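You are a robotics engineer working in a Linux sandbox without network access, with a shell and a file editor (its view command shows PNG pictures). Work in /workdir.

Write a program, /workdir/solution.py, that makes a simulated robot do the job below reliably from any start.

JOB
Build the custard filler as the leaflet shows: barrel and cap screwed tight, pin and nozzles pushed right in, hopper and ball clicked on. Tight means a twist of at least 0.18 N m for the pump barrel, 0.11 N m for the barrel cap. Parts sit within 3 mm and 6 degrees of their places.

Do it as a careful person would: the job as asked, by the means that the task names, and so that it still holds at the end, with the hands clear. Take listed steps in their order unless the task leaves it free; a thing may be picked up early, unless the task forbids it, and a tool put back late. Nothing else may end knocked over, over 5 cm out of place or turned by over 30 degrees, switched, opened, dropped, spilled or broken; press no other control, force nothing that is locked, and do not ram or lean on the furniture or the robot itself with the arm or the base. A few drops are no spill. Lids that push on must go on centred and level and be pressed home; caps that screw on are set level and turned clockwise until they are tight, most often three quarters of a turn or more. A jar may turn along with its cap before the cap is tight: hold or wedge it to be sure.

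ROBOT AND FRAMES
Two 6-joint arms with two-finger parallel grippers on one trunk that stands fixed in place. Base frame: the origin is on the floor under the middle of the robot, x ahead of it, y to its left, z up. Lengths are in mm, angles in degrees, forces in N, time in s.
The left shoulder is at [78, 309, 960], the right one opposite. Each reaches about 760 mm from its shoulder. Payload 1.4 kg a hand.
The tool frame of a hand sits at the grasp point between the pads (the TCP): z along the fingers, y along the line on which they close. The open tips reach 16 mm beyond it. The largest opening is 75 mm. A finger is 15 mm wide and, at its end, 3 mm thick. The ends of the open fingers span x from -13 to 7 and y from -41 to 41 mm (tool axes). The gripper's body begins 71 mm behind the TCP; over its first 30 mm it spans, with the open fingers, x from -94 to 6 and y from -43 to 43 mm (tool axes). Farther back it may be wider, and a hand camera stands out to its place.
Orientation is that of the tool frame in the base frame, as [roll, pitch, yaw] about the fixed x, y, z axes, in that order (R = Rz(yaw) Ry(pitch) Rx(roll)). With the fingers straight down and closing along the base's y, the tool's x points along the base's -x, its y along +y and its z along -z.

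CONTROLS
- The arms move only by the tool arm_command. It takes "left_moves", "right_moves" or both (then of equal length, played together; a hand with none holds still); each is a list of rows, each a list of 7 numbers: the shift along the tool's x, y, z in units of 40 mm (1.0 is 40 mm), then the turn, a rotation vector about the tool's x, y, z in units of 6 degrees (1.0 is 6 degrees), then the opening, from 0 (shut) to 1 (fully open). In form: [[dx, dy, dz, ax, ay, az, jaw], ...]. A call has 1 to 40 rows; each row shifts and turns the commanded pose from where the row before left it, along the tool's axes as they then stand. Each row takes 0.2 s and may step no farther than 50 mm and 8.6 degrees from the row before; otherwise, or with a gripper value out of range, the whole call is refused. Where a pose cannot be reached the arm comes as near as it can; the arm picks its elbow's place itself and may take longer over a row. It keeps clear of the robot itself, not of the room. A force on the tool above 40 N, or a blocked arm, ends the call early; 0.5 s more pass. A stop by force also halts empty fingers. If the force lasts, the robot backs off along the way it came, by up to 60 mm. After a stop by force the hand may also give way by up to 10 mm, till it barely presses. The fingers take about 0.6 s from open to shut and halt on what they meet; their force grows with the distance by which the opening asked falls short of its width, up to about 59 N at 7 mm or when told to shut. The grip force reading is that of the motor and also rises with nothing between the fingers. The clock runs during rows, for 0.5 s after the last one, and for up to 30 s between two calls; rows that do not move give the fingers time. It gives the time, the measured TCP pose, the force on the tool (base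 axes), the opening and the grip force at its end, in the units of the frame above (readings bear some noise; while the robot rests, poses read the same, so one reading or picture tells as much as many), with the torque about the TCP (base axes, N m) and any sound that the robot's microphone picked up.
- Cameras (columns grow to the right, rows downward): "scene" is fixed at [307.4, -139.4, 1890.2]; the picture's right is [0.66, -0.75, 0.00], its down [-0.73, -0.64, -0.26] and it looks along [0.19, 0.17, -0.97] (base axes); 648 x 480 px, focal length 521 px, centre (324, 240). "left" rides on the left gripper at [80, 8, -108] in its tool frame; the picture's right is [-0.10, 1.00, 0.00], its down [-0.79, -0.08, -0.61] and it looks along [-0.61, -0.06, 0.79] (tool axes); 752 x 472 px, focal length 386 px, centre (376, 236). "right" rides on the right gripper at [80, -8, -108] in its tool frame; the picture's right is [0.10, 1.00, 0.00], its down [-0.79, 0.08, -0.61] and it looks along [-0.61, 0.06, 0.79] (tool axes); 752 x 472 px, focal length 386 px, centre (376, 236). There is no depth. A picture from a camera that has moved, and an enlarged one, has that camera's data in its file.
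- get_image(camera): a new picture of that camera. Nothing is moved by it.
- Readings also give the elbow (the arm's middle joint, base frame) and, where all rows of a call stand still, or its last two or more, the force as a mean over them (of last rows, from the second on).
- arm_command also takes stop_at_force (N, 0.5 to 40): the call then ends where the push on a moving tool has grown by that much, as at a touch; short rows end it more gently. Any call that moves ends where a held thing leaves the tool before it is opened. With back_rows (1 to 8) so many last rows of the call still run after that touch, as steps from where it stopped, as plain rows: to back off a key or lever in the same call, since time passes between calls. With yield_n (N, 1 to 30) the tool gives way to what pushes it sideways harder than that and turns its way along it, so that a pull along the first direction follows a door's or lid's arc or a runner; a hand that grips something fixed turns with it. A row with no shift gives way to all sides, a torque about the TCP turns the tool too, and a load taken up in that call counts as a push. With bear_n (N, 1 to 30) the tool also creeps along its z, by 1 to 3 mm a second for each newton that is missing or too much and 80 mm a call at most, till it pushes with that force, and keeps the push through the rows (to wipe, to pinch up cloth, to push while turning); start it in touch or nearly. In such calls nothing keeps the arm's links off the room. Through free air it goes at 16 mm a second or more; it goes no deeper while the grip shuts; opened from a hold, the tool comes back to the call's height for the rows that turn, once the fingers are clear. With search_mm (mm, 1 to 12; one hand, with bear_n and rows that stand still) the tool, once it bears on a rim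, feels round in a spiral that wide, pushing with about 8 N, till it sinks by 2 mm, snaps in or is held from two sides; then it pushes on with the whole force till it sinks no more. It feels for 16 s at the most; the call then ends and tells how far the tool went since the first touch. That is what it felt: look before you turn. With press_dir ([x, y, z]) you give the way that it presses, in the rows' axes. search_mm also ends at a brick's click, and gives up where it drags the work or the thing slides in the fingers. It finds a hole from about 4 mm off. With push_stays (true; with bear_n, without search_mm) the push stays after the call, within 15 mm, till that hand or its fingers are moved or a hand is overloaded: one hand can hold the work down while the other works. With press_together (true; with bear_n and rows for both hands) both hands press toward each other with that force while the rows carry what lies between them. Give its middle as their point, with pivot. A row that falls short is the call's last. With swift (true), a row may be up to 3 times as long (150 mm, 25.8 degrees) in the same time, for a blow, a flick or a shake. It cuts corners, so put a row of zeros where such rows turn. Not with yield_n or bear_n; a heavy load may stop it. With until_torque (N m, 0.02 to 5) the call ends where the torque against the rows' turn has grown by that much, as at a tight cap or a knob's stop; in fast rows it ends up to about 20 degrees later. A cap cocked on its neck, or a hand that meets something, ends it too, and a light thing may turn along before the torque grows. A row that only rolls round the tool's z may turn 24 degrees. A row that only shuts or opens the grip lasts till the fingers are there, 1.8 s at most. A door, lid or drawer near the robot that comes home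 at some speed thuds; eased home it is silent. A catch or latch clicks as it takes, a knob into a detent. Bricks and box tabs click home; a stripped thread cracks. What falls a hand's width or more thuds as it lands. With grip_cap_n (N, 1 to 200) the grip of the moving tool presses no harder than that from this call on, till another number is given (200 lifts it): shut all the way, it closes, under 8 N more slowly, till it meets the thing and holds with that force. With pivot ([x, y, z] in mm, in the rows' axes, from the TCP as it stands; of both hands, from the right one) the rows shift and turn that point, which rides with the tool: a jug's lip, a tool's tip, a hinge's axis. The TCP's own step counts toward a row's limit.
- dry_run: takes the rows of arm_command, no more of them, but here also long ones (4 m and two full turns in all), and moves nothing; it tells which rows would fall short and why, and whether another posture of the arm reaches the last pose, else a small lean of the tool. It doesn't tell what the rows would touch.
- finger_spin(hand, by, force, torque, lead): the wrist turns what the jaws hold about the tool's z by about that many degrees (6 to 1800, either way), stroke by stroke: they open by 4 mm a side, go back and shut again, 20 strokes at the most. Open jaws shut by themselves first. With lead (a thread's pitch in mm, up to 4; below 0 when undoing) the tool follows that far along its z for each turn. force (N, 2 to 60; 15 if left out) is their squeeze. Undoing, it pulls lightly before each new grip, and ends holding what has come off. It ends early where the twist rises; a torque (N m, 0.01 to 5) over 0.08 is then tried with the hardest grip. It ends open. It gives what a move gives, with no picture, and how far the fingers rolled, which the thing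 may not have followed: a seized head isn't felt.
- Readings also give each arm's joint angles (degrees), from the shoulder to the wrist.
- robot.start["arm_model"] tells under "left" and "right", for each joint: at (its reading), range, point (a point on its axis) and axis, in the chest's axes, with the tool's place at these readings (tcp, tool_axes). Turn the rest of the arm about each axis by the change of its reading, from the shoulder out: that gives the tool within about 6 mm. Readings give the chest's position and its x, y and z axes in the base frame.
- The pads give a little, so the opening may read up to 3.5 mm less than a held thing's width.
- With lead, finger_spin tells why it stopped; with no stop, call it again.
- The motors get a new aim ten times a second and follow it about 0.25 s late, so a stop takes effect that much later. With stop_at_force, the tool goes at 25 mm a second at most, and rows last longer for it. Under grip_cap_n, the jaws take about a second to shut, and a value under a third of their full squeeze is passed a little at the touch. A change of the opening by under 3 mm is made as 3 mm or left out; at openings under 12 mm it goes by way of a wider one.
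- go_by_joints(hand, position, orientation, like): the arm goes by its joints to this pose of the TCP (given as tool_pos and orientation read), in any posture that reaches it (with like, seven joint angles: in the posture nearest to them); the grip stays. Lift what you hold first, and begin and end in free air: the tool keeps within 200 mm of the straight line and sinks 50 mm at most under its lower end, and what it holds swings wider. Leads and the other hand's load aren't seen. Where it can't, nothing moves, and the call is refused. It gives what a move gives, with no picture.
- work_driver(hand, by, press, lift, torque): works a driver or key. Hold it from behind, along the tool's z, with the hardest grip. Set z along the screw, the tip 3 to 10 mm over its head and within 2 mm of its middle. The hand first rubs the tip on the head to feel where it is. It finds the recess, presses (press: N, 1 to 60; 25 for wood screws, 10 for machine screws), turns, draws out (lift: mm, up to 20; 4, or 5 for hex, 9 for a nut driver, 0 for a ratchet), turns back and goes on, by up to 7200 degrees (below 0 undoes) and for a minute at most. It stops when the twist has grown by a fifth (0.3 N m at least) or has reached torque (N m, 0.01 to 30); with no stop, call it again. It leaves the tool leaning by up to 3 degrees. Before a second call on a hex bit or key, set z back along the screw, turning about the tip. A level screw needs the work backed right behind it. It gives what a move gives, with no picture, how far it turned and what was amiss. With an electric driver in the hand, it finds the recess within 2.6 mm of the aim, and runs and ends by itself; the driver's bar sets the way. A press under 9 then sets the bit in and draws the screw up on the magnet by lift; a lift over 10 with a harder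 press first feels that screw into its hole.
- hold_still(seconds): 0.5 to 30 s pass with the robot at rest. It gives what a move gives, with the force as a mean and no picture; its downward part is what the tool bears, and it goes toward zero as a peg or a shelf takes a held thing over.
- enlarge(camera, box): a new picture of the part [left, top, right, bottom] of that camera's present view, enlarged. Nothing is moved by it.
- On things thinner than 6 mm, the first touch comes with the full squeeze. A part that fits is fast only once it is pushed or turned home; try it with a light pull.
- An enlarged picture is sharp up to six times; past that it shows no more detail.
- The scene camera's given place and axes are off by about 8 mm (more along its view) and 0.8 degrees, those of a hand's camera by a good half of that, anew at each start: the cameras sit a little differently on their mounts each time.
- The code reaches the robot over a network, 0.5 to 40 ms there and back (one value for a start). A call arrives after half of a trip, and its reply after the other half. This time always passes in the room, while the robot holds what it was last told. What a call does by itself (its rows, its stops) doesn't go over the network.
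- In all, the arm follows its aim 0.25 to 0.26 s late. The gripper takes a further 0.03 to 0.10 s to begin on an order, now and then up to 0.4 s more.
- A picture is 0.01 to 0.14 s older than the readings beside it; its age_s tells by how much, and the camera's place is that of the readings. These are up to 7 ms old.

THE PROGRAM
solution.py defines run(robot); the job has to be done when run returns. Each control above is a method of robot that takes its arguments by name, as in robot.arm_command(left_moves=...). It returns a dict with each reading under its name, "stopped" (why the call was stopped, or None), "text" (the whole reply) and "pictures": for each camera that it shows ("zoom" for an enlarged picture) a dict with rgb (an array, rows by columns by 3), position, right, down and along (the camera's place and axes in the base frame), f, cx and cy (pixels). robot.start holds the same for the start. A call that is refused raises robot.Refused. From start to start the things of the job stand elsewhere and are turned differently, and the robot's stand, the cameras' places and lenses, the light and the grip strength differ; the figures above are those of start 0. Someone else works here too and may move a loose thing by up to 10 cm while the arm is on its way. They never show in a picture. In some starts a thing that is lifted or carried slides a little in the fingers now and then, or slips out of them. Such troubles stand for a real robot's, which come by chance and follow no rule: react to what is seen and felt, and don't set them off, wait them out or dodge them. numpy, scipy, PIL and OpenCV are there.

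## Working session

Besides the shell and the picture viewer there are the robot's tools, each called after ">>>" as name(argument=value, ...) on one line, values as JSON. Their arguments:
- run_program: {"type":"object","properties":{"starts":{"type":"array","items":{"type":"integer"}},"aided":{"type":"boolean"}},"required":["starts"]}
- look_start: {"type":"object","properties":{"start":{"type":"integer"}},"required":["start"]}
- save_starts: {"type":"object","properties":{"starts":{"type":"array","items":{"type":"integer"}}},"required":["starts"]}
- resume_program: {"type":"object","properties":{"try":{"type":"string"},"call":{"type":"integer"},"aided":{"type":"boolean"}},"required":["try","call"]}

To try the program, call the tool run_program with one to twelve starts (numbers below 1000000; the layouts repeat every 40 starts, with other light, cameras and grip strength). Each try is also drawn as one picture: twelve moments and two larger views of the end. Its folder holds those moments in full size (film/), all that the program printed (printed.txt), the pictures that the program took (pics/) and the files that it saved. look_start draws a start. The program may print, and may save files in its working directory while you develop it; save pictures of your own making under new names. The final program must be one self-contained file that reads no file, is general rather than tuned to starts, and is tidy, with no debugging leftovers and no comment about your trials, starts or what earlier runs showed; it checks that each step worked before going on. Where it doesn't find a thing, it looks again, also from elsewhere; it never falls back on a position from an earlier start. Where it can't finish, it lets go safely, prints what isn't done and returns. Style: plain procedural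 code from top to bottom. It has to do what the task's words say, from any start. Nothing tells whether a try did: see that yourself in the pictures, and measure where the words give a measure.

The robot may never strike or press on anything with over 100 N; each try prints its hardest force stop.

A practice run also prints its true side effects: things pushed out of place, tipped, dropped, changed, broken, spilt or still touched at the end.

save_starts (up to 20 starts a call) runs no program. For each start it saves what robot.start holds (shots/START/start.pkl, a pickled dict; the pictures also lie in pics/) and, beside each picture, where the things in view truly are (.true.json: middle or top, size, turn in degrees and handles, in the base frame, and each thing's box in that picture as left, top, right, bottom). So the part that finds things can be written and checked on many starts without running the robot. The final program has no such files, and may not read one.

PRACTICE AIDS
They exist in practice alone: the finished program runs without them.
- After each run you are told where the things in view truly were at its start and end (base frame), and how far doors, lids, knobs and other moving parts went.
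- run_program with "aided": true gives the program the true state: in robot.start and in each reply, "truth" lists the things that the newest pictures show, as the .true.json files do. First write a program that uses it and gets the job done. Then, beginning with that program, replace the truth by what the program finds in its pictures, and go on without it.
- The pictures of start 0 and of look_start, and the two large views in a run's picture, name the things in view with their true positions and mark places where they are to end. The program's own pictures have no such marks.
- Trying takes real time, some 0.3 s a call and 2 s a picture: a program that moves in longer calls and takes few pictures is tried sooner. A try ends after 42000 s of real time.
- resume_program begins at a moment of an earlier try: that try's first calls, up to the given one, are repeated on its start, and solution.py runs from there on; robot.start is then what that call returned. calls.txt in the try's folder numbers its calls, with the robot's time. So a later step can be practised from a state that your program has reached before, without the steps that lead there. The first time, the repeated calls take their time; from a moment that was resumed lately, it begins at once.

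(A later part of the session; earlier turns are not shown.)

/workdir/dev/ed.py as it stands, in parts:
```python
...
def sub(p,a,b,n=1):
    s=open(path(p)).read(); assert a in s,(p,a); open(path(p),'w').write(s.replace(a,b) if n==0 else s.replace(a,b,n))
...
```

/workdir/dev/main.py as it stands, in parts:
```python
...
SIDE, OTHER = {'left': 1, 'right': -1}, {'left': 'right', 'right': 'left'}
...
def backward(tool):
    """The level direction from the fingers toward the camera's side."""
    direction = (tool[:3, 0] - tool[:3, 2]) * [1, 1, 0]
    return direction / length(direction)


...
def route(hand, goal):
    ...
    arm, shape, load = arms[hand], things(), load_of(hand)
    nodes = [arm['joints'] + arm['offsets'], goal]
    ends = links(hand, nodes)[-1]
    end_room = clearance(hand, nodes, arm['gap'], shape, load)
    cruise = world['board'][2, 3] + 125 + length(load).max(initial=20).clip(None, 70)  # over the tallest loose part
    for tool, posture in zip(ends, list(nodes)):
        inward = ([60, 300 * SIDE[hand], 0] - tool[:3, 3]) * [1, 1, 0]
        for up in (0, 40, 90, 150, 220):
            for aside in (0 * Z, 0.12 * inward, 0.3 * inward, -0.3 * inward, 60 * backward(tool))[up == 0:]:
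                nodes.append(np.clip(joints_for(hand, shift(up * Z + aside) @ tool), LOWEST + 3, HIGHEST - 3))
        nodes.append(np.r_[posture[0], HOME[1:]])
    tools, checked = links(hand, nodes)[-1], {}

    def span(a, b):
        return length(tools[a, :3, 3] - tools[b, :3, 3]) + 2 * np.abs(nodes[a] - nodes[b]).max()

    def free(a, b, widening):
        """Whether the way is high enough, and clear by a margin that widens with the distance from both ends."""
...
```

```bash
cd /workdir/dev/src; sed -n 1,290p g_handling.py
```

```text
# ---------------------------------------------------------------- taking parts up

def find_again(hand, name, pictures):
    """Seeks a part that is not where it was: near that place, from farther off too, and then all over the board."""
    place = carried(world['loose'].pop(name), kind(name)['middle'])
    for view in (None, (330, 20), (330, 30, 35), (330, 30, -35)):
        tool = view and viewpoint(hand, place, *view)
        if tool is not None:
            world['unseen'] = placed([box(-110, 110, -110, 110, -50, 70)], shift(place))
            travel(hand, tool)
            world['unseen'] = []
            pictures = pictures + [snap(hand)]
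        at, worth = search(pictures, name, place)
        if worth > 0.6:
            world['loose'][name] = at
            return
    if survey([name]):
        raise Trouble('the %s is not to be found' % name)


def locate(hand, name):
    """Takes a close look at a loose part. Tells whether it still stands about where it was thought to."""
    part, others, guess = kind(name), things([name]), world['loose'][name]
    picture = snap(hand)
    for wide, slope in ((5, 2 if part['axis'] is Y else 0.4), (8, 7)):
        spread = [wide, wide, wide / 2, slope, slope, 0 if part['axis'] is Z else wide / 2]
        at, quality = fit([picture], part['shape'], guess, shift(carried(guess, part['middle'])), spread, others)
        if quality > 0.45:
            break
    else:
        find_again(hand, name, [picture])
        return False
    if name == 'handle':
        ends = [at, at @ shift([117.3, 0, 0]) @ turn(Z, 180)]
        at = max(ends, key=lambda end: fit([picture], part['shape'][1:], end, end, [0.7] * 3 + [0] * 3,
                                           placed(part['shape'][:1], end))[1])
    world['loose'][name] = at
    return length(at[:3, 3] - guess[:3, 3]) < 15


def grasp(hand, name, at, tool, squeeze):
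    """Shuts the fingers on a part, which should be at a pose for which the tool was to be at another."""
    arm, part = arms[hand], kind(name)
    log('pick miss', untwist(inverse(tool) @ tool_of(hand)).round(1))  #dev
    shut_jaw(hand, squeeze)
    log('gap', arm['gap'], 'for', part['width'], untwist(inverse(tool) @ tool_of(hand)).round(1))  #dev
    arm.update(held=name, grip=inverse(tool_of(hand)) @ at, pinched=carried(inverse(tool_of(hand)) @ tool, FINGERTIP),
               lean=np.eye(4))
    move_in_grip(hand, shift(-arm['pinched'][1] * Y))
    return holding(hand)


def move_in_grip(hand, motion):
    """Takes note of a motion of the held part, given in the tool's frame."""
    arms[hand].update(grip=motion @ arms[hand]['grip'], pinched=carried(motion, arms[hand]['pinched']))


def holding(hand):
    """Whether the fingers stand as far apart as the part in them is wide."""
    width = kind(arms[hand]['held'])['width']
    return max(width - 4.5, 0.25 * width) < arms[hand]['gap'] < width + 3


def pick(name, goal):
    """Takes a part up. Gives the hand, where the part is to go, and whether that is its seat."""
    part = kind(name)
    if name not in world['loose'] and survey([name]):
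        raise Trouble('the %s is not to be found' % name)
    for _ in range(7):
        hand, hold, world['loose'][name], end, seated = plan(name, goal)
        open_jaw(hand, part['width'] + 18)
        travel(hand, shift(40 * Z) @ world['loose'][name] @ hold)
        settle(hand, shift(32 * Z) @ world['loose'][name] @ hold)
        if not locate(hand, name):
            continue
        settle(hand, shift(24 * Z) @ world['loose'][name] @ hold)
        if not locate(hand, name):
            continue
        at = world['loose'][name]
        glide(hand, at @ hold, 40)
        if grasp(hand, name, at, at @ hold, part['squeeze']):
            glide(hand, shift(25 * Z) @ tool_of(hand))
            if see_held(hand, [snap(hand, held_points(hand))], things([name])):
                del world['loose'][name]
                return hand, end, seated
            glide(hand, shift(2 * Z) @ at @ hold)
        open_jaw(hand, part['width'] + 18)
        glide(hand, shift(35 * Z) @ at @ hold)
    raise Trouble('the %s cannot be taken up' % name)


def held_pose(hand):
    return tool_of(hand) @ arms[hand]['grip']


def held_points(hand):
    skin = carried(tool_of(hand), load_of(hand))
    return np.vstack([skin + 12, skin - 12])


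def see_held(hand, pictures, blockers):
    """Measures how the part sits in the fingers. Tells whether it is there."""
    arm, shape = arms[hand], kind(arms[hand]['held'])['shape']
    pinch = tool_of(hand) @ shift([-2, 0, 10])
    move_in_grip(hand, shift(-arm['pinched'][1] * Y))  # what is pinched stays midway between the fingers
    best = fit(pictures, shape, held_pose(hand), pinch, [0] * 6, blockers)
    for margin, spread in ((0.015, [1, 0.5, 1, 0.7, 2, 0.7]), (0.04, [4, 0.6, 4, 2, 7, 2]), (0.06, [7, 1, 7, 4, 16, 4])):
        result = fit(pictures, shape, held_pose(hand), pinch, spread, blockers)
        best = result if result[1] > best[1] + margin else best
        if best[1] > 0.52:
            break
    if best[1] > 0.38:
        move_in_grip(hand, inverse(tool_of(hand)) @ best[0] @ inverse(arm['grip']))
    return best[1] > 0.38 and holding(hand)


def let_go(hand, way=-Z):
    """Opens the fingers and draws them back against a direction."""
    open_jaw(hand, max(kind(arms[hand]['held'])['width'] + 10, 30 * arms[hand]['held'].startswith('ring')))
    glide(hand, shift(-30 * way) @ tool_of(hand), 50)


def set_down(hand, place):
    """Sets the held part down on the board."""
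    arm, tool = arms[hand], place @ inverse(arms[hand]['grip'])
    travel(hand, shift(30 * Z) @ tool)
    glide(hand, shift(-4 * Z) @ tool, 35)
    world['loose'][arm['held']] = held_pose(hand)
    let_go(hand)


def put_aside(hand):
    """Sets the held part down on a free place that the hand reaches well."""
    arm, part = arms[hand], kind(arms[hand]['held'])
    places = np.array([place @ turn(Z, yaw) for place in free_places(arm['held']) for yaw in range(0, 360, 20)])
    tools = shift(np.outer([0, 30], Z)) @ (places @ inverse(arm['grip']))[:, None]
    eases = ease(hand, tools, part['width'] + 10, things())
    if eases.max() <= 0:
        raise Trouble('there is no room to set the %s down' % arm['held'])
    set_down(hand, places[np.argmax(np.where(eases > 0, eases - length(places[:, :3, 3] - held_pose(hand)[:3, 3]) / 600, -9))])


# ---------------------------------------------------------------- putting parts in

def assembly(without=None):
    """The shape of the parts that are fitted."""
    return [solid for name, seat in world['fitted'].items() if name != without
            for solid in placed(kind(name)['shape'], world['body'] @ seat)]


def seat_of(name):
    """A part's seat in the body's frame, shifted with the part that it goes into or onto."""
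    part, mouth = kind(name), SEATS[name] - kind(name)['entry'] * kind(name)['way']
    moved = world['fitted'][part['mate']] @ inverse(shift(SEATS[part['mate']])) if part['mate'] else np.eye(4)
    return moved @ shift(SEATS[name]) if name == 'ball' else shift(SEATS[name] + carried(moved, mouth) - mouth)


def way_of(name):
    return (world['body'] @ seat_of(name))[:3, :3] @ kind(name)['way']


def look(hand, name, wide=1.5):
    """Measures the body, the mate and the held part from close by a part's seat. Gives an enlarged picture."""
    part, arm = kind(name), arms[hand]
    mouth = world['body'] @ shift(SEATS[name] - part['entry'] * part['way'])
    held = placed(part['shape'], held_pose(hand)) if arm['held'] else []
    points = corners(mouth[:3, 3], 35)
    pictures = [snap(hand), snap(hand, np.vstack([points, held_points(hand)]) if held else points)]
    best = None, 0
    for spread in (wide, 6, 12):
        at, _ = fit(pictures[:1], BODY, world['body'], mouth, [spread] * 3 + [spread / 6] * 3, held + assembly())
        result = fit(pictures, BODY, at, mouth, [1, 1, 1, 0.25, 0.25, 0.25], held + assembly())
        best = result if result[1] > best[1] + 0.03 else best
        if best[1] > 0.48:
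            break
    if best[1] < 0.4:
        world['body_lost'] = True
        raise Trouble('the body is not to be seen from the seat of the %s' % name)
    world['body'] = best[0]
    body, mate = placed(BODY, world['body']), part['mate']
    if mate and held:
        at = world['body'] @ world['fitted'][mate]
        slack = (at, [0.7, 0.7, 0.7, 1, 5, 0.5]) if mate == 'handle' else (mouth, [1.2, 1.2, 0.5, 0.8, 0.8, 0.4])
        at, quality = fit(pictures, kind(mate)['shape'], at, *slack, held + body + assembly(mate))
        if quality > 0.4:
            world['fitted'][mate] = inverse(world['body']) @ at
    if held and not see_held(hand, pictures[1:], body + assembly(name)):
        raise Trouble('the %s has left the fingers' % name)
    log('look', name, misfit(hand, name).round(1) if held else '', (seat_of(name)[:3, 3] - SEATS[name]).round(1) if mate else '', verr(name, inverse(world['body']) @ held_pose(hand)) if held else '')  #dev
    return pictures[1]


def come_near(hand, name, tool):
    """Goes to a pose near a part's seat, given in the body's frame, after a look from farther off."""
    for back in (45, 20, 0):
        off = shift(back * (backward(world['body'] @ tool) + 0.5 * Z)) @ world['body'] @ tool
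        joints = joints_for(hand, off)
        if min(room_in_joints(joints) - 3, joints[2] - 36, clearance(hand, [joints], arms[hand]['gap'], things(), load_of(hand))[0] - 8) > 0:
            break
    travel(hand, off)
    look(hand, name, 5)
    travel(hand, world['body'] @ tool)


def misfit(hand, name):
    """The shift and turn of the held part from its seat."""
    return untwist(inverse(world['body'] @ seat_of(name)) @ held_pose(hand))


def short_of(hand, name):
    """How far the held part still has to go along its way."""
    return -misfit(hand, name)[:3] @ kind(name)['way']


def entered(hand, name):
    """Whether the held part is past the mouth of its seat."""
    part = kind(name)
    return (short_of(hand, name) < max(part['entry'] - part['bite'], part['drop'] + 1.5)
            and length(np.cross(misfit(hand, name)[:3], part['way'])) < part['play'])


def tool_before(hand, name, back, aside=0):
    """The tool's pose when the held part is that far from its seat. Once well in, it heads for the plain seat."""
    arm, part = arms[hand], kind(name)
    seat = seat_of(name) if back > max(part['entry'] - 20, 4) else shift(SEATS[name])
    return world['body'] @ seat @ shift(aside - back * part['way']) @ arm['lean'] @ inverse(arm['grip'])


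def sideways(hand, name):
    """The direction across a part's way in which the camera judges distances worst, and the one square to it."""
    across = np.cross(held_pose(hand)[:3, 3] - eye_of(hand)[:3, 3], way_of(name))
    return np.cross(way_of(name), across) / length(across), across / length(across)


def rock(hand, name, force):
    """Pushes the held part lightly along its way and moves it round, so that it slips in."""
    angles, sizes = np.arange(20) * np.pi / 3, np.r_[np.linspace(0.7, 1.7, 15), 1.3, 0.9, 0.5, 0, 0]
    round_and_round = np.c_[np.sin(angles), 0.7 * np.sin(angles - np.minimum(angles, np.pi / 2))] * sizes[:, None]
    push(hand, tool_before(hand, name, short_of(hand, name)), held_pose(hand)[:3, 3],
         force * way_of(name) + round_and_round @ sideways(hand, name))
    log('rock', misfit(hand, name).round(1))  #dev


def leaning(hand, name):
    """How the held part leans at the mouth of its seat, where along it it is then drawn, and how it leans after that.

    A ring leads with the side away from the fingers, one of which will stop on the boss.
    """
    arm, part = arms[hand], kind(name)
    if name.startswith('ring'):
        pinch = carried(inverse(arm['grip']), arm['pinched']) * [1, 1, 0]
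        draw = pinch / length(pinch)
        lean = shift(-1.5 * draw) @ turn(np.cross(draw, Z), part['lean'])
        return lean, draw, np.eye(4)
    draw = Z if part['way'] is Y else -Y
    return turn(np.cross(draw, part['way']), part['lean']), draw, np.eye(4)


def enter(hand, name):
    """Steers the held part by sight into the mouth of its seat. Where it sticks, it tries again a little aside.

    A part with little play leans, so that one edge dips in first, and is drawn against that side of the mouth.
    """
    arm, part, upright = arms[hand], kind(name), kind(name)['way'][2] != 0
    for aside in (0, 0, 1.2, -1.2, 0, 2.4, -2.4, 0, 3.5, -3.5):
        arm['lean'], draw, lean_after = leaning(hand, name)
        offset = shift(aside * sideways(hand, name)[0])
        for _ in range(4):
            settle(hand, offset @ tool_before(hand, name, part['entry'] + 10), way_of(name))
            look(hand, name)
            error = untwist(inverse(offset @ tool_before(hand, name, short_of(hand, name)) @ arm['grip']) @ held_pose(hand))
            if length(error[:3]) < (3 if upright else 2) and length(error[3:]) < 2 and short_of(hand, name) > part['entry'] + 6:
                break
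        if upright:
            trim(hand, arm['grip'][:3, 3], (offset @ tool_before(hand, name, part['entry']) @ arm['grip'])[:3, 3])
            lower = (part['entry'] - 7 - short_of(hand, name)) / levers(hand, held_pose(hand)[:3, 3])[0][1, 2]
            lead = (arm['lag'][0] + arm['lag'][1]) / 2 + lower * np.array([[0.3], [0.6], [0.8], [1], [1]])
            play(hand, resting(hand) + lead * np.eye(6)[1])
        else:
            glide(hand, offset @ tool_before(hand, name, part['entry'] - 8), 14)
        log('dip', aside, misfit(hand, name).round(1))  #dev
        if part['lean']:
            glide(hand, tool_before(hand, name, part['entry'] - 6, 8 * draw), 14)
            log('wipe', misfit(hand, name).round(1))  #dev
            arm['lean'] = lean_after
            glide(hand, tool_before(hand, name, part['entry'] - 10, 4 * draw), 20)
            log('straight', misfit(hand, name).round(1))  #dev
        if not entered(hand, name):
            rock(hand, name, 2.5)
        look(hand, name)
```

```bash
cd /workdir/dev/src; sed -n 290,560p g_handling.py
```

```text
        look(hand, name)
        if entered(hand, name):
            if part['mate'] == 'piston':  # the rod leans with the part that is now round it
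                world['fitted']['piston'] = shift(SEATS['piston'])
            return
        glide(hand, shift((short_of(hand, name) - part['entry'] - 16) * way_of(name)) @ tool_of(hand), 40)
    raise Trouble('the %s does not go into its seat' % name)


def feed(hand, name):
    """Moves the held part on along its way, a little at a time, until it is at its depth or sticks."""
    part = kind(name)
    for _ in range(8):
        if short_of(hand, name) < part['drop'] + 1.5:
            return
        back = max(short_of(hand, name) - 14, part['drop'] - 1)
        glide(hand, tool_before(hand, name, back), 35)
        log('feed', round(back, 1), misfit(hand, name).round(1), arms[hand]['force'])  #dev
        if short_of(hand, name) > back + 4:
            rock(hand, name, 3.5)
            if short_of(hand, name) > back + 4:
                return


def hold_body(hand, name):
    """Bears down on the body with one hand, while the other stays with the part that it is about to push."""
    arms[OTHER[hand]]['stays'] = arm_shape(OTHER[hand])
    spots = [(x, -112, 12) for x in (-100, -70, -40, -15)]  # only the plate's front keeps the pin's high push from tipping it
    spots += [(60, -112, 12)] if name == 'pin' else [(x, -60, 12) for x, _, _ in spots] + [(0, 0, 206)]
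    tool = world['body'] @ plan_touch(hand, spots, [abs(x - SEATS[name][0]) / 400 for x, _, _ in spots])
    open_jaw(hand, 0)
    travel(hand, shift(30 * Z) @ tool)
    glide(hand, shift(-6 * Z) @ tool, 35)
    push(hand, tool_of(hand), carried(tool_of(hand), FINGER_CORNER), np.outer(np.linspace(2, 30, 10), -Z))
    log('holding', untwist(inverse(tool) @ tool_of(hand)).round(1), arms[hand]['force'])  #dev


def relax(hand):
    """Takes the push off."""
    play(hand, np.linspace(arms[hand]['aim'], resting(hand), 8))


def release_body(hand):
    relax(hand)
    glide(hand, shift(30 * Z) @ tool_of(hand))
    travel(hand, HOME)
    arms[OTHER[hand]]['stays'] = []


def press(hand, name, depth=3.5, advance=1.0):
    """Pushes the held part on, harder and harder, until it snaps in or, as a plain push fit, has come within depth
    of its seat and then gone on by less than advance."""
    arm, snaps, force, left = arms[hand], world['snaps'], 4, 99
    for _ in range(12):
        if kind(name)['fit'] == 'push':
            rock(hand, name, force)
        else:
            push(hand, tool_before(hand, name, short_of(hand, name)), held_pose(hand)[:3, 3],
                 np.outer(force - np.array([3, 2, 1, 0, 0, 0]), way_of(name)))
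        if world['snaps'] > snaps:
            world['clicked'].add(name)
            return relax(hand)
        look(hand, name)
        left, last = short_of(hand, name), left
        aim, tool = links(hand, [arm['aim'], arm['read']])[-1][:, :3, 3]
        log('PUSH', round(force), misfit(hand, name).round(1), arms[hand]['force'], length(aim - tool).round()); truth(name)  #dev
        if kind(name)['fit'] == 'push' and left < depth and last - left < advance:
            return relax(hand)
        if not arm['aim_known']:
            break
        force = min(force + 4, force * STRAIN / length(aim - tool), 36)
    raise Trouble('the %s does not go home' % name)


def centre(hand, name, tolerance):
    """Moves the held part by sight until it is within a tolerance, along each of the body's axes, of its seat."""
    lead = np.zeros(3)
    for _ in range(6):
        look(hand, name)
        error = SEATS[name] - carried(inverse(world['body']), held_pose(hand)[:3, 3])
        log('centre', error.round(1))  #dev
        if np.all(np.abs(error) < tolerance):
            return
        lead = 0.7 * lead + error * (np.abs(error) > tolerance) * 0.8
        glide(hand, shift(world['body'][:3, :3] @ (error + lead)) @ tool_of(hand), 25)


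def shift_grip(hand, name, back):
    """Takes a part that sticks in its seat that much farther back, so that the fingers do not meet the body."""
    at, tool = held_pose(hand), shift(-back * way_of(name)) @ tool_of(hand)
    open_jaw(hand, kind(name)['width'] + 14)
    glide(hand, tool, 30)
    if not grasp(hand, name, at, tool, kind(name)['squeeze']):
        raise Trouble('the %s has left the fingers' % name)


def see_seated(hand, name):
    """Measures where a part that has been let go sits: at its seat, on the way in or cocked. Gives that pose in the
    body's frame, or None."""
    part, close, best = kind(name), look(hand, name, 2), (None, 0)
    blockers, along = placed(BODY, world['body']) + assembly(name), np.abs(part['way'])
    guesses = [(part['drop'] * bool(part['tight']) / 2, np.eye(4), [*(1.5 + 1.5 * along), 2, 2, 1])]
    for axis in (0 * X, X, -X, Y, -Y):
        guesses.append((part['entry'] / 2, turn(axis, 17), [*(3 + part['entry'] / 3 * along), 7, 7, 3]))
    for k, (back, cocked, spread) in enumerate(guesses):
        guess = world['body'] @ seat_of(name) @ shift(-back * part['way']) @ cocked
        result = fit([close], part['shape'], guess, guess @ shift(part['middle']), spread, blockers)
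        best = result if result[1] > best[1] + 0.06 else best
        if best[1] > (0.6 if k > 1 else 0.5):
            break
    log('SEATED', name, round(best[1], 2), best[1] and untwist(inverse(world['body'] @ shift(SEATS[name])) @ best[0]).round(1), best[1] and verr(name, inverse(world['body']) @ best[0]))  #dev
    return inverse(world['body']) @ best[0] if best[1] > 0.38 else None


def free_ring(hand, name, at, hooked):
    """Goes for the high side of a ring that hangs cocked on its boss: pushes it down or, if it is hooked on the
    boss's top, takes it up again."""
    part, high = kind(name), -at[:3, 2] * [1, 1, 0] / length(at[:2, 2])
    level = shift(SEATS[name] + (part['drop'] + 1 if hooked else 2) * Z + (-2 if hooked else 1) * high)
    tools = (level @ part['turns'][:, None] @ part['grasps']).reshape(-1, 4, 4)
    eases = ease(hand, shift(np.outer([0, 40], Z)) @ world['body'] @ tools[:, None], 24 * hooked, things([name]))
    sides = ((tools @ [*FINGERTIP, 1])[:, :3] - level[:3, 3]) @ high
    tool = tools[np.argmax(np.where(eases > 0, eases + sides / 4 - tools[:, 2, 2], -99))]
    over = shift((SEATS[name][2] + part['entry'] + 13 - level[2, 3]) * Z) @ tool
    open_jaw(hand, 24 * hooked)
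    come_near(hand, name, shift(10 * Z) @ over)
    settle(hand, world['body'] @ over)
    look(hand, name)
    glide(hand, world['body'] @ tool, 30)
    if hooked:
        grasp(hand, name, world['body'] @ level, world['body'] @ tool, part['squeeze'])
        del world['fitted'][name]
    glide(hand, world['body'] @ over)


def sits_well(name, at):
    """Whether a pose in the body's frame is as near to a part's seat as it need be for the work to go on."""
    part = kind(name)
    error = untwist(inverse(shift(SEATS[name])) @ at)
    lateral, back = length(np.cross(error[:3], part['way'])), -error[:3] @ part['way']
    slant = length(error[3:] if part['axis'] is None else np.cross(error[3:], part['axis']))
    most = {'handle': (3.3, 2.5, 4), 'tray': (4, 2.8, 2.2), 'spring': (5, 6, 12), 'piston': (5, 5, 9)}.get(name, (4, 3.5, 5))
    return np.all(np.array([lateral, abs(back) - 7 * bool(part['tight']), slant]) < most)


def check_seat(hand, name, pushes=3):
    """Makes sure that a part that has been let go sits in its seat, if need be with looks from elsewhere."""
    seen, seat = None, carried(world['body'], SEATS[name] + kind(name)['middle'])
    for view in (None, (190, 30), (190, 20, 30), (190, 40, -30)):
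        tool = view and viewpoint(hand, seat, *view)
        if tool is not None:
            open_jaw(hand, 75)
            travel(hand, tool)
        elif view:
            continue
        at, before = see_seated(hand, name), seen
        seen = before if at is None else at
        if at is not None and sits_well(name, at):
            world['fitted'][name] = at
            return
        if at is not None and before is not None and length(at[:3, 3] - before[:3, 3]) < 2:
            break
    if seen is not None and name.startswith('ring'):
        hooked = pushes < 3 and seen[2, 3] - SEATS[name][2] > 11
        free_ring(hand, name, seen, hooked)
        if pushes and not hooked:
            return check_seat(hand, name, pushes - 1)
    if not arms[hand]['held']:
        del world['fitted'][name]
        world['loose'][name] = world['body'] @ (shift(SEATS[name]) if seen is None else seen)
    if seen is None:
        find_again(hand, name, [])
    raise Trouble('the %s does not sit right' % name)


def bring(name):
    """Takes a part up, unless a hand has it already, and steers it into the mouth of its seat. Gives that hand."""
    hand = next((hand for hand in SIDE if arms[hand]['held'] == name), None)
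    while hand is None:
        goal = world['body'] @ shift(SEATS[name])
        hand, end, seated = pick(name, goal)
        if seated:
            arms[hand]['grip'] = arms[hand]['grip'] @ inverse(end) @ goal
        else:
            hand = set_down(hand, end)
    if not entered(hand, name):
        come_near(hand, name, inverse(world['body']) @ tool_before(hand, name, kind(name)['entry'] + 20))
        enter(hand, name)
    save('entered ' + name)  #dev
    return hand


def push_home(hand, name):
    """Pushes the held pin or nozzle right in, while the other hand holds the body."""
    hold_body(OTHER[hand], name)
    if name == 'pin' and short_of(hand, name) > 14:
        press(hand, name, 14, 99)
        shift_grip(hand, name, 12)
    press(hand, name)
    world['fitted'][name] = shift(SEATS[name])
    release_body(OTHER[hand])


def put_in(name):
    """Puts a part into its seat and lets go of it."""
    hand, part = bring(name), kind(name)
    if part['fit'] == 'push':
        push_home(hand, name)
    else:
        feed(hand, name)
    if part['fit'] == 'snap' and name not in world['clicked']:
        press(hand, name)
    world['fitted'][name] = shift(SEATS[name])
    if name in ('handle', 'ball'):  # the handle has play in its fork, and the ball moves it
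        centre(hand, name, [1.6, 3, 2] if name == 'handle' else [9, 1.2, 2.5])
    let_go(hand, way_of(name))
    if name != 'ball' and part['fit'] != 'push':
        check_seat(hand, name)


# ---------------------------------------------------------------- screwing

def stroke(hand, name, holds, squeeze):
    """Grips a fitted part at the first hold, turns it through the others and lets go. Gives the twist at the end."""
    arm = arms[hand]
    at = world['body'] @ shift([*SEATS[name][:2], world['fitted'][name][2, 3]])
    glide(hand, at @ holds[0], 40)
    if not grasp(hand, name, at, at @ holds[0], squeeze):
        open_jaw(hand, kind(name)['width'] + 16)
        return 0
    follow(hand, joints_for(hand, shift(-3 * Z) @ at @ holds[1:]))
    twist = arm['torque'][2] + np.cross(tool_of(hand)[:3, 3] - at[:3, 3], arm['force'])[2] / 1000
    log('stroke', squeeze, len(holds), 'twist %.2f' % twist, untwist(inverse(at @ holds[-1]) @ tool_of(hand)).round(1), arm['force'], arm['torque'])  #dev
    if arm['aim_known']:
        play(hand, [resting(hand)])
    else:
        set_aim(hand, arm['read'])
    open_jaw(hand, kind(name)['width'] + 16)
    follow(hand, joints_for(hand, at @ holds[::-1]))
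    return twist


def screw(name):
    """Turns a part down its thread in long strokes with a grip that slips at the end, then tight in short firm ones."""
    part, (hand, holds) = kind(name), plan_strokes(name)
    middle = holds[len(holds) // 2 - 2:][:4]
    open_jaw(hand, part['width'] + 16)
    come_near(hand, name, world['fitted'][name] @ shift(20 * Z) @ holds[len(holds) // 2])
    follow(hand, joints_for(hand, world['body'] @ world['fitted'][name] @ shift(5 * Z) @ holds[len(holds) // 2::-1]))
    last, firm, height = np.inf, 0, part['drop']
    for _ in range(30):
        at = see_seated(hand, name)
        if at is not None:
            world['fitted'][name], height = at, at[2, 3] - SEATS[name][2]
        if firm >= 2:
            break
        if firm or height < 0.4 or height > last - 0.01 * len(holds):
            firm = firm + 1 if stroke(hand, name, middle, 130 * part['tight']) > part['tight'] + 0.12 else 0
            last = np.inf
        else:
            stroke(hand, name, holds, 75 * part['tight'])
            last = height
    glide(hand, shift(30 * Z) @ tool_of(hand))
    if firm < 2 or height > 2.5:
        if height > part['drop'] - 1:  # it has not caught its thread
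            world['loose'][name] = world['body'] @ world['fitted'].pop(name)
        raise Trouble('the %s does not screw tight' % name)
```

```bash
cd /workdir/dev; cat t_route.py st.py wrap.py go.py sm.sh lg.sh ed.py build.py calls.py
```

```text
import st, numpy as np, main as m
from main import *
np.set_printoptions(suppress=True,linewidth=200)
class Stop(Exception): pass
m.open_jaw=lambda h,g:arms[h].update(gap=g)
def tr(hand,goal):
    arm=arms[hand]; a=arm['joints']+arm['offsets']; b=joints_for(hand,goal)
    print(untwist(inverse(world['body'])@goal).round(),b.round(),arms[OTHER[hand]]['joints'].round(),clearance(hand,[a,b],0,things()))
    for k in (0,40,90): print(clearance(hand,np.linspace(a,joints_for(hand,shift(k*Z)@goal),10),0,things()).round(),(links(hand,np.linspace(a,joints_for(hand,shift(k*Z)@goal),10))[-1][:,2,3]-world['board'][2,3]).round())
    try: print('route',np.round(route(hand,b)))
    except Trouble as t: print(t)
    raise Stop
m.travel=tr
for r,c in (('58.3',759),('58.5',1000),('55.1',1209)):
    st.load(r,c)
    try: hold_body('left','pin')
    except Stop: pass
"""load(run,call): put a saved state into main for offline tests"""
import pickle,numpy as np, main as m, dv
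def load(run,call):
    w,a=pickle.load(open(dv.rundir(run)+'/state_%d.pkl'%call,'rb')); m.world.update(w); m.arms.update(a); m.log=print
"""dev wrapper: logs calls, draws fits, saves state for resuming"""
import os, sys, pickle, time, traceback, glob, json
import numpy as np, cv2
import main as m, dv
class Rob:
    def __init__(s,robot,n=0): s.r=robot; s.start=robot.start; s.Refused=robot.Refused; s.n=n; s.t=robot.start.get('time',0); s.log=[]; s.truth=robot.start.get('truth')
    def __getattr__(s,name):
        def f(**k):
            r=getattr(s.r,name)(**k)
            if name!='dry_run': s.n+=1
            s.t=r.get('time',s.t)
            if r.get('truth'): s.truth=r['truth']
            if r.get('stopped'): log('STOPPED',r['stopped'])
            for l in r.get('text','').split('\n'):
                if any(w in l for w in ('sound','hear','click','thud','crack','leant')): log('SOUND',l)
            for p in r.get('pictures',{}).values():
                p['n']=s.n
                if name in('get_image','enlarge'): os.makedirs('my',exist_ok=True); cv2.imwrite('my/%d.png'%s.n,p['rgb'][...,::-1],[cv2.IMWRITE_PNG_COMPRESSION,1])
            s.log.append((s.n,name,k,{a:b for a,b in r.items() if a!='pictures'}))
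            return r
        return f
T0=time.time()
def log(*a):
    with open('dev.txt','a') as f: print('[%d %.0fs r%.0f]'%(m.controls.n,m.controls.t,time.time()-T0),*a,file=f)
def name_of(shape):
    return 'body' if shape is m.BODY else next((k for k,v in m.KIT.items() if v['shape'] is shape),'other')
def pretty(T): return m.untwist(T).round(1)
FITS=[]; quiet=[0]
def hook():
    fit=m.fit
    def fit2(pictures,shape,guess,frame,spread,blockers=()):
        at,q=fit(pictures,shape,guess,frame,spread,blockers)
        if not quiet[0]:
            log('  fit',name_of(shape),[p.get('n') for p in pictures],'q %.2f'%q,'d',m.untwist(m.inverse(frame)@at@m.inverse(guess)@frame).round(1))
            FITS.append(([{k:v for k,v in p.items() if k in('n','f','cx','cy','pose','hand')} for p in pictures],name_of(shape),shape,guess,frame,spread,blockers,at,q))
        return at,q
    m.fit=fit2
    for fn in ('search','find_body'):
        def w(f,fn):
            def g(*a,**k):
                quiet[0]+=1
                try: r=f(*a,**k)
                finally: quiet[0]-=1
                log(' ',fn,a[1:2],'%.2f'%r[1],None if r[0] is None else pretty(m.inverse(m.world.get('board',np.eye(4)))@r[0]))
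                if a and r[0] is not None and r[1]>0.5: FITS.append(([{k:v for k,v in p.items() if k in('n','f','cx','cy','pose','hand')} for p in a[0]],a[1],m.kind(a[1])['shape'],r[0],r[0],None,m.things([a[1]]),r[0],r[1]))
                return r
            return g
        setattr(m,fn,w(getattr(m,fn),fn))
    m.log=log; m.save=save; m.truth=truth; m.pretty=pretty
def save(tag):
    w={k:v for k,v in m.world.items() if k!='cameras'}; w['cameras']={c:{a:b for a,b in p.items() if a!='rgb'} for c,p in m.world['cameras'].items()}
    pickle.dump((w,m.arms),open('state_%d.pkl'%m.controls.n,'wb')); log('STATE',tag)
def truth(*names):
    t={}
    for x in m.controls.truth or []: t.setdefault(x['name'],[]).append(x)
    if 'filler body' not in t: return
    b=t['filler body'][0]; B=m.shift(b['centre'])@m.turn(m.Z,b['yaw'])@m.shift([-2.5,45,-103])
    key={'tray':'drip','lid':'hopper top','ball':'ball'}
    names=[key.get(n.split()[0],n.split()[0]) for n in names]
    log('TRUTH body',b['centre'],b['yaw'],b['tilt'],[(x['name'],(m.carried(m.inverse(B),x['centre'])).round().astype(int).tolist(),round(x['yaw']-b['yaw']),x['tilt']) for n in t for x in t[n] if n!='filler body' and abs(m.carried(m.inverse(B),x['centre'])[0])<140 and (not names or any(w in n for w in names))])
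def begin(robot,resume=None):
    m.controls=Rob(robot,resume[1] if resume else 0); hook()
    if resume:
        w,a=pickle.load(open(glob.glob('/workdir/runs/%03d_start%s/state_%d.pkl'%(resume[0],resume[2] if len(resume)>2 else '*',resume[1]))[0],'rb')); m.world.update(snaps=0,clicked=set(),cradles=[],body_lost=False,done=list(w['fitted']),body_in_scene=w['board']); m.world.update(w); m.arms.update(a); [(x.setdefault('stays',[]),x.setdefault('lean',np.eye(4))) for x in a.values()]; m.world['body']=m.twist(m.untwist(m.world['body']))
def end():
    pickle.dump(FITS,open('fits.pkl','wb')); pickle.dump(m.controls.log,open('log.pkl','wb'))
def guarded(f):
    try: f()
    except Exception: log(traceback.format_exc()); print(traceback.format_exc()[-200:])
    finally: end()
NAMES={'ring':'seal ring','cone':'valve cone','barrel':'pump barrel','spring':'return spring','piston':'piston','cap':'barrel cap','collar':'dose collar','handle':'pump handle','pin':'pivot pin','ball':'ball grip','tray':'drip catcher','nozzle':'filling nozzle','hopper':'custard hopper','lid':'hopper top'}
def centre(name):
    p=m.outline(m.kind(name)['shape'],np.array([300.,200,100]),1)[0]; c=(p.min(0)+p.max(0))/2
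    if name=='lid': c[2]=15
    return c
def verr_of(tr,name,at):
    """measured minus true centre, body frame; at is in the body frame"""
    b=[x for x in tr or [] if x['name']=='filler body']; c=[x for x in tr or [] if x['name']==NAMES[name.split()[0]]]
    if not b or not c: return ''
    B=m.shift(b[0]['centre'])@m.turn(m.Z,b[0]['yaw'])@m.shift([-2.5,45,-103])
    return min((m.carried(at,centre(name))-m.carried(m.inverse(B),x['centre']) for x in c),key=m.length).round(1)
def verr(name,at): return 'verr %s'%verr_of(m.controls.truth,name,at)
m.verr=verr
"""go.py RUN CALL 'python code' : writes the dev solution"""
import sys
res=None if sys.argv[1]=='-' else (int(sys.argv[1].split('.')[0]),int(sys.argv[2]))+tuple(sys.argv[1].split('.')[1:])
body=''.join('    '+l+'\n' for l in sys.argv[3].split('\n'))
open('/workdir/solution.py','w').write("import sys\nsys.path.insert(0,'/workdir/dev')\nfrom wrap import *\nfrom main import *\nfrom wrap import log\ndef job():\n"+body+"def run(robot):\n    begin(robot,%r); guarded(job)\n"%(res,))
#!/bin/bash
# sm.sh RUN : one-line timeline and the troubles of each start of a run
for d in /workdir/runs/$(printf %03d $1)_start*; do echo "== $(basename $d)"; 
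grep "STATE" $d/dev.txt | grep -v "entered\|trouble\|STATE set" | sed 's/\[\([0-9]*\) \([0-9]*\)s r[0-9]*\] STATE \(.*\)/\3@\1/' | tr '\n' ' '; echo
grep "TROUBLE\|STOPPED\|Error\|thud\|crack\|Trouble:" $d/dev.txt | cut -c1-140; tail -1 $d/dev.txt | cut -c1-24; done
#!/bin/bash
# lg.sh RUN [grep -v pattern]
cat /workdir/runs/$(printf %03d ${1%.*})_start$( [[ $1 == *.* ]] && echo ${1#*.} || echo '*')/dev.txt | grep -v "${2:-    glide}" | sed 's/ r[0-9]*\]/]/; s/  */ /g; s/\[ /[/g; s/ \]/]/g'
def path(p): return '/workdir/dev/src/'+p+('' if p.endswith('.py') else '.py')
def sub(p,a,b,n=1):
    s=open(path(p)).read(); assert a in s,(p,a); open(path(p),'w').write(s.replace(a,b) if n==0 else s.replace(a,b,n))
def between(p,a,b,new):
    s=open(path(p)).read(); i=s.index(a); j=s.index(b,i) if b else len(s); open(path(p),'w').write(s[:i]+new+s[j:])
import glob
s=''.join(open(f).read() for f in sorted(glob.glob('/workdir/dev/src/*.py')))
open('/workdir/dev/main.py','w').write(s)
open('/workdir/dev/final.py','w').write(''.join(l for l in s.splitlines(True) if not l.rstrip().endswith('#dev')).rstrip()+'\n')
"""calls.py RUN STATE FROM TO hand: tool in body frame per call"""
import pickle,sys,numpy as np,st,dv
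from main import *
np.set_printoptions(suppress=True,linewidth=200)
st.load(sys.argv[1],int(sys.argv[2])); hand=sys.argv[5]
for k,c,kw,r in pickle.load(open(dv.rundir(sys.argv[1])+'/log.pkl','rb')):
    if int(sys.argv[3])<=k<=int(sys.argv[4]) and hand+'_joint angles' in r:
        note(r); t=inverse(world['body'])@tool_of(hand)
        print(k,c,len(kw.get(hand+'_moves',[])),r['time'],carried(t,FINGER_CORNER).round(1),t[:3,1].round(2),r[hand+'_force'],r[hand+'_finger_gap'],r[hand+'_grasp_force'],r[hand+'_joint angles'])
```

```bash
cd /workdir/dev; python3 build.py; time python3 t_route.py
```

```text
[ -76. -110.   57. -177.   31.    0.] [17. 45. 84. 52. 89. 76.] [39. 26. 91. 14. 98. 52.] [36.   21.63]
[36. 36. 36. 36. 36. 36. 36. 29. 11. 22.] [282. 268. 251. 231. 209. 184. 156. 126.  94.  60.]
[ 36.  36.  36.  36.  36.  36.  36.  32. -16. -11.] [282. 271. 258. 243. 224. 204. 181. 156. 129. 100.]
[ 36.  36.  36.  36.  36.  36.  36.  28.  -8. -20.] [282. 276. 268. 257. 245. 230. 213. 194. 173. 150.]
there is no free way for the left arm
[ -77. -110.   57. -177.   31.    0.] [15. 45. 81. 54. 91. 71.] [39. 29. 87. 18. 97. 61.] [36.   20.95]
[36. 36. 36. 36. 36. 36. 36. 23.  8. 21.] [286. 273. 256. 236. 214. 188. 161. 130.  97.  63.]
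[ 36.  36.  36.  36.  36.  36.  36.  26. -17. -10.] [286. 276. 263. 248. 229. 209. 186. 160. 132. 103.]
[ 36.  36.  36.  36.  36.  36.  36.  33.  -5. -20.] [286. 281. 273. 263. 250. 235. 218. 198. 177. 153.]
there is no free way for the left arm
[ -77. -110.   57. -177.   31.    0.] [19. 43. 85. 52. 90. 86.] [33. 28. 89. 16. 88. 50.] [36.   16.16]
[36. 36. 36. 36. 36. 36. 36. 36. 16. 16.] [283. 269. 251. 231. 208. 183. 155. 126.  94.  60.]
[ 36.  36.  36.  36.  36.  36.  36.  36. -13. -11.] [283. 272. 258. 242. 224. 203. 181. 156. 129. 100.]
[ 36.  36.  36.  36.  36.  36.  36.  23. -13. -21.] [283. 277. 268. 257. 245. 230. 213. 194. 173. 150.]
route [[-20.  -9. 100.  80.  90.  -0.]
 [-20.   6.  86.  80.  90.  -0.]
 [ 19.  43.  85.  52.  90.  86.]]
real	0m23.800s
user	0m24.161s
sys	0m0.239s
```

```bash
cd /workdir/dev; cp -r src src_v8; python3 - <<'E'
from ed import *
sub('d_arm',"""            for aside in (0 * Z, 0.12 * inward, 0.3 * inward, -0.3 * inward, 60 * backward(tool))[up == 0:]:
""","""            for aside in (0 * Z, 0.12 * inward, 0.3 * inward, -0.3 * inward, 60 * backward(tool),
                          (45 + up / 2) * SIDE[hand] * Y)[up == 0:]:
""")
E
python3 build.py; time python3 t_route.py
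```

```text
[ -76. -110.   57. -177.   31.    0.] [17. 45. 84. 52. 89. 76.] [39. 26. 91. 14. 98. 52.] [36.   21.63]
[36. 36. 36. 36. 36. 36. 36. 29. 11. 22.] [282. 268. 251. 231. 209. 184. 156. 126.  94.  60.]
[ 36.  36.  36.  36.  36.  36.  36.  32. -16. -11.] [282. 271. 258. 243. 224. 204. 181. 156. 129. 100.]
[ 36.  36.  36.  36.  36.  36.  36.  28.  -8. -20.] [282. 276. 268. 257. 245. 230. 213. 194. 173. 150.]
route [[-20.  -9. 102.  80.  90.  -0.]
 [  9.  38.  85.  57.  90.  68.]
 [ 17.  45.  84.  52.  89.  76.]]
[ -77. -110.   57. -177.   31.    0.] [15. 45. 81. 54. 91. 71.] [39. 29. 87. 18. 97. 61.] [36.   20.95]
[36. 36. 36. 36. 36. 36. 36. 23.  8. 21.] [286. 273. 256. 236. 214. 188. 161. 130.  97.  63.]
[ 36.  36.  36.  36.  36.  36.  36.  26. -17. -10.] [286. 276. 263. 248. 229. 209. 186. 160. 132. 103.]
[ 36.  36.  36.  36.  36.  36.  36.  33.  -5. -20.] [286. 281. 273. 263. 250. 235. 218. 198. 177. 153.]
route [[-20.  -9. 101.  81.  90.   0.]
 [  7.  39.  82.  59.  91.  62.]
 [ 15.  45.  81.  54.  91.  71.]]
[ -77. -110.   57. -177.   31.    0.] [19. 43. 85. 52. 90. 86.] [33. 28. 89. 16. 88. 50.] [36.   16.16]
[36. 36. 36. 36. 36. 36. 36. 36. 16. 16.] [283. 269. 251. 231. 208. 183. 155. 126.  94.  60.]
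[ 36.  36.  36.  36.  36.  36.  36.  36. -13. -11.] [283. 272. 258. 242. 224. 203. 181. 156. 129. 100.]
[ 36.  36.  36.  36.  36.  36.  36.  23. -13. -21.] [283. 277. 268. 257. 245. 230. 213. 194. 173. 150.]
route [[-20.  -9. 100.  80.  90.  -0.]
 [ 10.  36.  87.  57.  90.  77.]
 [ 19.  43.  85.  52.  90.  86.]]
real	0m30.099s
user	0m30.872s
sys	0m0.134s
```

```bash
cd /workdir/dev; ./sm.sh 58; ./lg.sh 58.3 "    glide\|trim\|  fit\|search" | sed -n '/set cap/,/STATE cap/p' | cut -c1-200
```

```text
== 058_start17

main.Trouble: the left camera does not find the body

== 058_start2
ready@75 ring 1@114 ring 2@155 cone 1@196 cone 2@234 barrel@391 spring@435 piston@493 cap@748 collar@793 handle@850 
[583 783s r1516] TROUBLE the cap cannot be taken up
[935 1227s r2803] TROUBLE there is no free way for the left arm
[939 1239s r2870] TROUBLE there is no free way for the left arm
[943 1250s r2937] TROUBLE there is no free way for the left arm
[947 1261s r2993] TROUBLE there is no free way for the left arm
[951 1273s r3036] TROUBLE there is no free way for the left arm
[955 1284s r3079] TROUBLE there is no free way for the left arm
main.Trouble: there is no free way for the left arm
main.Trouble: there is no free way for the left arm

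== 058_start3
ready@75 ring 1@114 ring 2@172 cone 1@208 cone 2@246 barrel@399 spring@436 piston@480 cap@611 collar@657 handle@715 
[760 1008s r2102] TROUBLE there is no free way for the left arm
[764 1020s r2174] TROUBLE there is no free way for the left arm
[768 1031s r2219] TROUBLE there is no free way for the left arm
[772 1043s r2265] TROUBLE there is no free way for the left arm
[776 1054s r2328] TROUBLE there is no free way for the left arm
[780 1066s r2400] TROUBLE there is no free way for the left arm
main.Trouble: there is no free way for the left arm
main.Trouble: there is no free way for the left arm

== 058_start5
ready@75 ring 1@346 ring 2@389 cone 1@425 cone 2@469 barrel@624 spring@671 piston@716 cap@857 collar@896 handle@956 
[159 237s r362] TROUBLE the ring 1 does not sit right
[1001 1304s r3043] TROUBLE there is no free way for the left arm
[1005 1315s r3087] TROUBLE there is no free way for the left arm
[1009 1327s r3131] TROUBLE there is no free way for the left arm
[1013 1339s r3175] TROUBLE there is no free way for the left arm
[1017 1350s r3219] TROUBLE there is no free way for the left arm
[1021 1361s r3285] TROUBLE there is no free way for the left arm
main.Trouble: there is no free way for the left arm
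main.Trouble: there is no free way for the left arm

[518 697s] STATE set cap
[524 710s] look cap [0. 0. 0.] 
[529 715s] look cap [0. 0. 0.] 
[529 715s] SEATED cap 0.58 [1.1 0.5 6.1 -0.1 -0.3 0.] verr [0.3 1.3 0.2]
[530 717s] pick miss [2.9 1. 3.4 -0.3 0.2 0.6]
[531 719s] gap 54.3 for 55.5 [4.3 -0.3 4.3 0.1 0.4 0.3]
[532 724s] stroke 8.25 19 twist 1.08 [6.9 -2.5 3.2 -0.1 1.2 -1.6] [-6.6 -7. 0.] [0.62 -1.04 1.01]
[538 731s] look cap [0. 0. 0.] 
[538 731s] SEATED cap 0.54 [2.7 -0.7 5. -0.4 -0.2 0.] verr [3.2 -1.4 0.1]
[539 732s] pick miss [5. 1.3 4.2 -0.6 0.3 0.4]
[540 735s] gap 55.2 for 55.5 [4.9 0.9 4.2 -0.5 0.4 0.3]
[541 740s] stroke 8.25 19 twist 0.27 [6.4 -4.4 4.3 0.2 1.3 -1.] [-3.3 -4.8 0.4] [0.24 -0.15 0.23]
[547 747s] look cap [0. 0. 0.] 
[547 747s] SEATED cap 0.58 [1. 0.1 4.6 -0.1 -0.2 0.] verr [1.5 0.4 0.7]
[548 748s] pick miss [6.6 1. 4.3 -0.6 0.5 0.6]
[549 750s] gap 55.4 for 55.5 [3.9 -0.4 2.5 0. 0.3 0.1]
[550 755s] stroke 8.25 19 twist 1.26 [4.1 -2.5 4.4 -0.4 1. -1.5] [-5.7 -8.2 0.9] [0.88 -1.06 1.21]
[556 762s] look cap [0. 0. 0.] 
[556 762s] SEATED cap 0.59 [0.5 0.1 4. -0.2 -0.4 0.] verr [-0.1 0.3 1.1]
[557 763s] pick miss [3.7 -0.5 2.9 -0.2 0.4 0.5]
[558 766s] gap 55.4 for 55.5 [4.5 -0.1 3.6 -0. 0.2 0.4]
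[559 770s] stroke 8.25 19 twist 1.15 [5.4 -1.5 4.5 -0.2 1.3 -1.2] [-4.9 -6.3 -0.2] [0.65 -1.08 1.1]
[565 777s] look cap [0. 0. 0.] 
[565 777s] SEATED cap 0.61 [-1.1 0.2 3. -0.1 -0.3 -0.] verr [-0.9 -0.8 0.1]
[566 778s] pick miss [2.7 -0.3 0.3 -0.1 0.2 0.3]
[567 781s] gap 55.7 for 55.5 [3.6 -0. 1.5 -0. 0.2 0.3]
[568 785s] stroke 8.25 19 twist 1.12 [4.6 -1.6 2.9 -0.3 0.9 -1.3] [-6. -7.5 0.3] [0.68 -1.02 1.06]
[574 792s] look cap [0. 0. 0.] 
[574 792s] SEATED cap 0.6 [0.2 0.3 2. -0.1 -0.2 -0.] verr [0.4 -0.7 0.1]
[575 794s] pick miss [0.8 -0.1 0.1 -0. -0.2 0.2]
[576 796s] gap 55.4 for 55.5 [0.8 0. -0. 0.1 0.1 0.1]
[577 800s] stroke 8.25 19 twist 1.17 [0.9 -1.8 1.7 -0.5 1. -1.3] [-4.3 -6.4 -1.8] [0.73 -1.07 1.13]
[583 808s] look cap [0. 0. 0.] 
[583 808s] SEATED cap 0.6 [-0.6 0.1 1.2 -0.2 -0.2 -0.] verr [-0.8 0.8 0.3]
[584 809s] pick miss [7.4 -0.4 3.5 -0.8 0.4 0.8]
[585 811s] gap 54.5 for 55.5 [3.9 -0. 2.6 -0.2 0.2 0.5]
[586 816s] stroke 8.25 19 twist 1.26 [6.2 -2.1 2.2 -0.2 1.8 -1.4] [-8.8 -9.5 0.4] [1.01 -1.04 1.16]
[592 823s] look cap [0. 0. 0.] 
[592 823s] SEATED cap 0.59 [0.9 -1.3 0.4 -0.3 -0.3 0.] verr [0.6 -1.4 0.5]
[593 829s] pick miss [0.9 -2. 1.3 -0.2 0.1 0.1]
[594 831s] gap 55.2 for 55.5 [1.2 -0.5 1.2 -0.1 0.2 0.2]
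[595 832s] stroke 14.3 4 twist 0.27 [1.7 -1.4 2. -0.8 0.6 -1.] [-0.8 -2.5 -0.6] [0.14 -0.03 0.26]
[601 836s] look cap [0. 0. 0.] 
[601 836s] SEATED cap 0.6 [1.2 -0.9 0.1 -0.2 -0.1 0.] verr [0.9 -1. 0.2]
[602 838s] pick miss [0.6 -2.6 -0.2 0. 0.1 0.2]
[603 840s] gap 55.2 for 55.5 [3.3 -0.2 -0.3 -0.2 0.7 0.2]
[604 842s] stroke 14.3 4 twist 0.30 [2.1 -1.1 0.6 -1.1 1. -1.6] [0.3 -0.9 -0.9] [-0.1 0. 0.29]
[610 846s] look cap [0. 0. 0.] 
[610 846s] SEATED cap 0.61 [1. -0.7 0.1 -0.2 -0.1 0.] verr [0.7 -0.8 0.2]
[611 848s] TRUTH body [494.0, 50.0, 855.0] -99.0 0 [('barrel cap', [70, 0, 144], -16, 0)]
[611 848s] STATE cap
```

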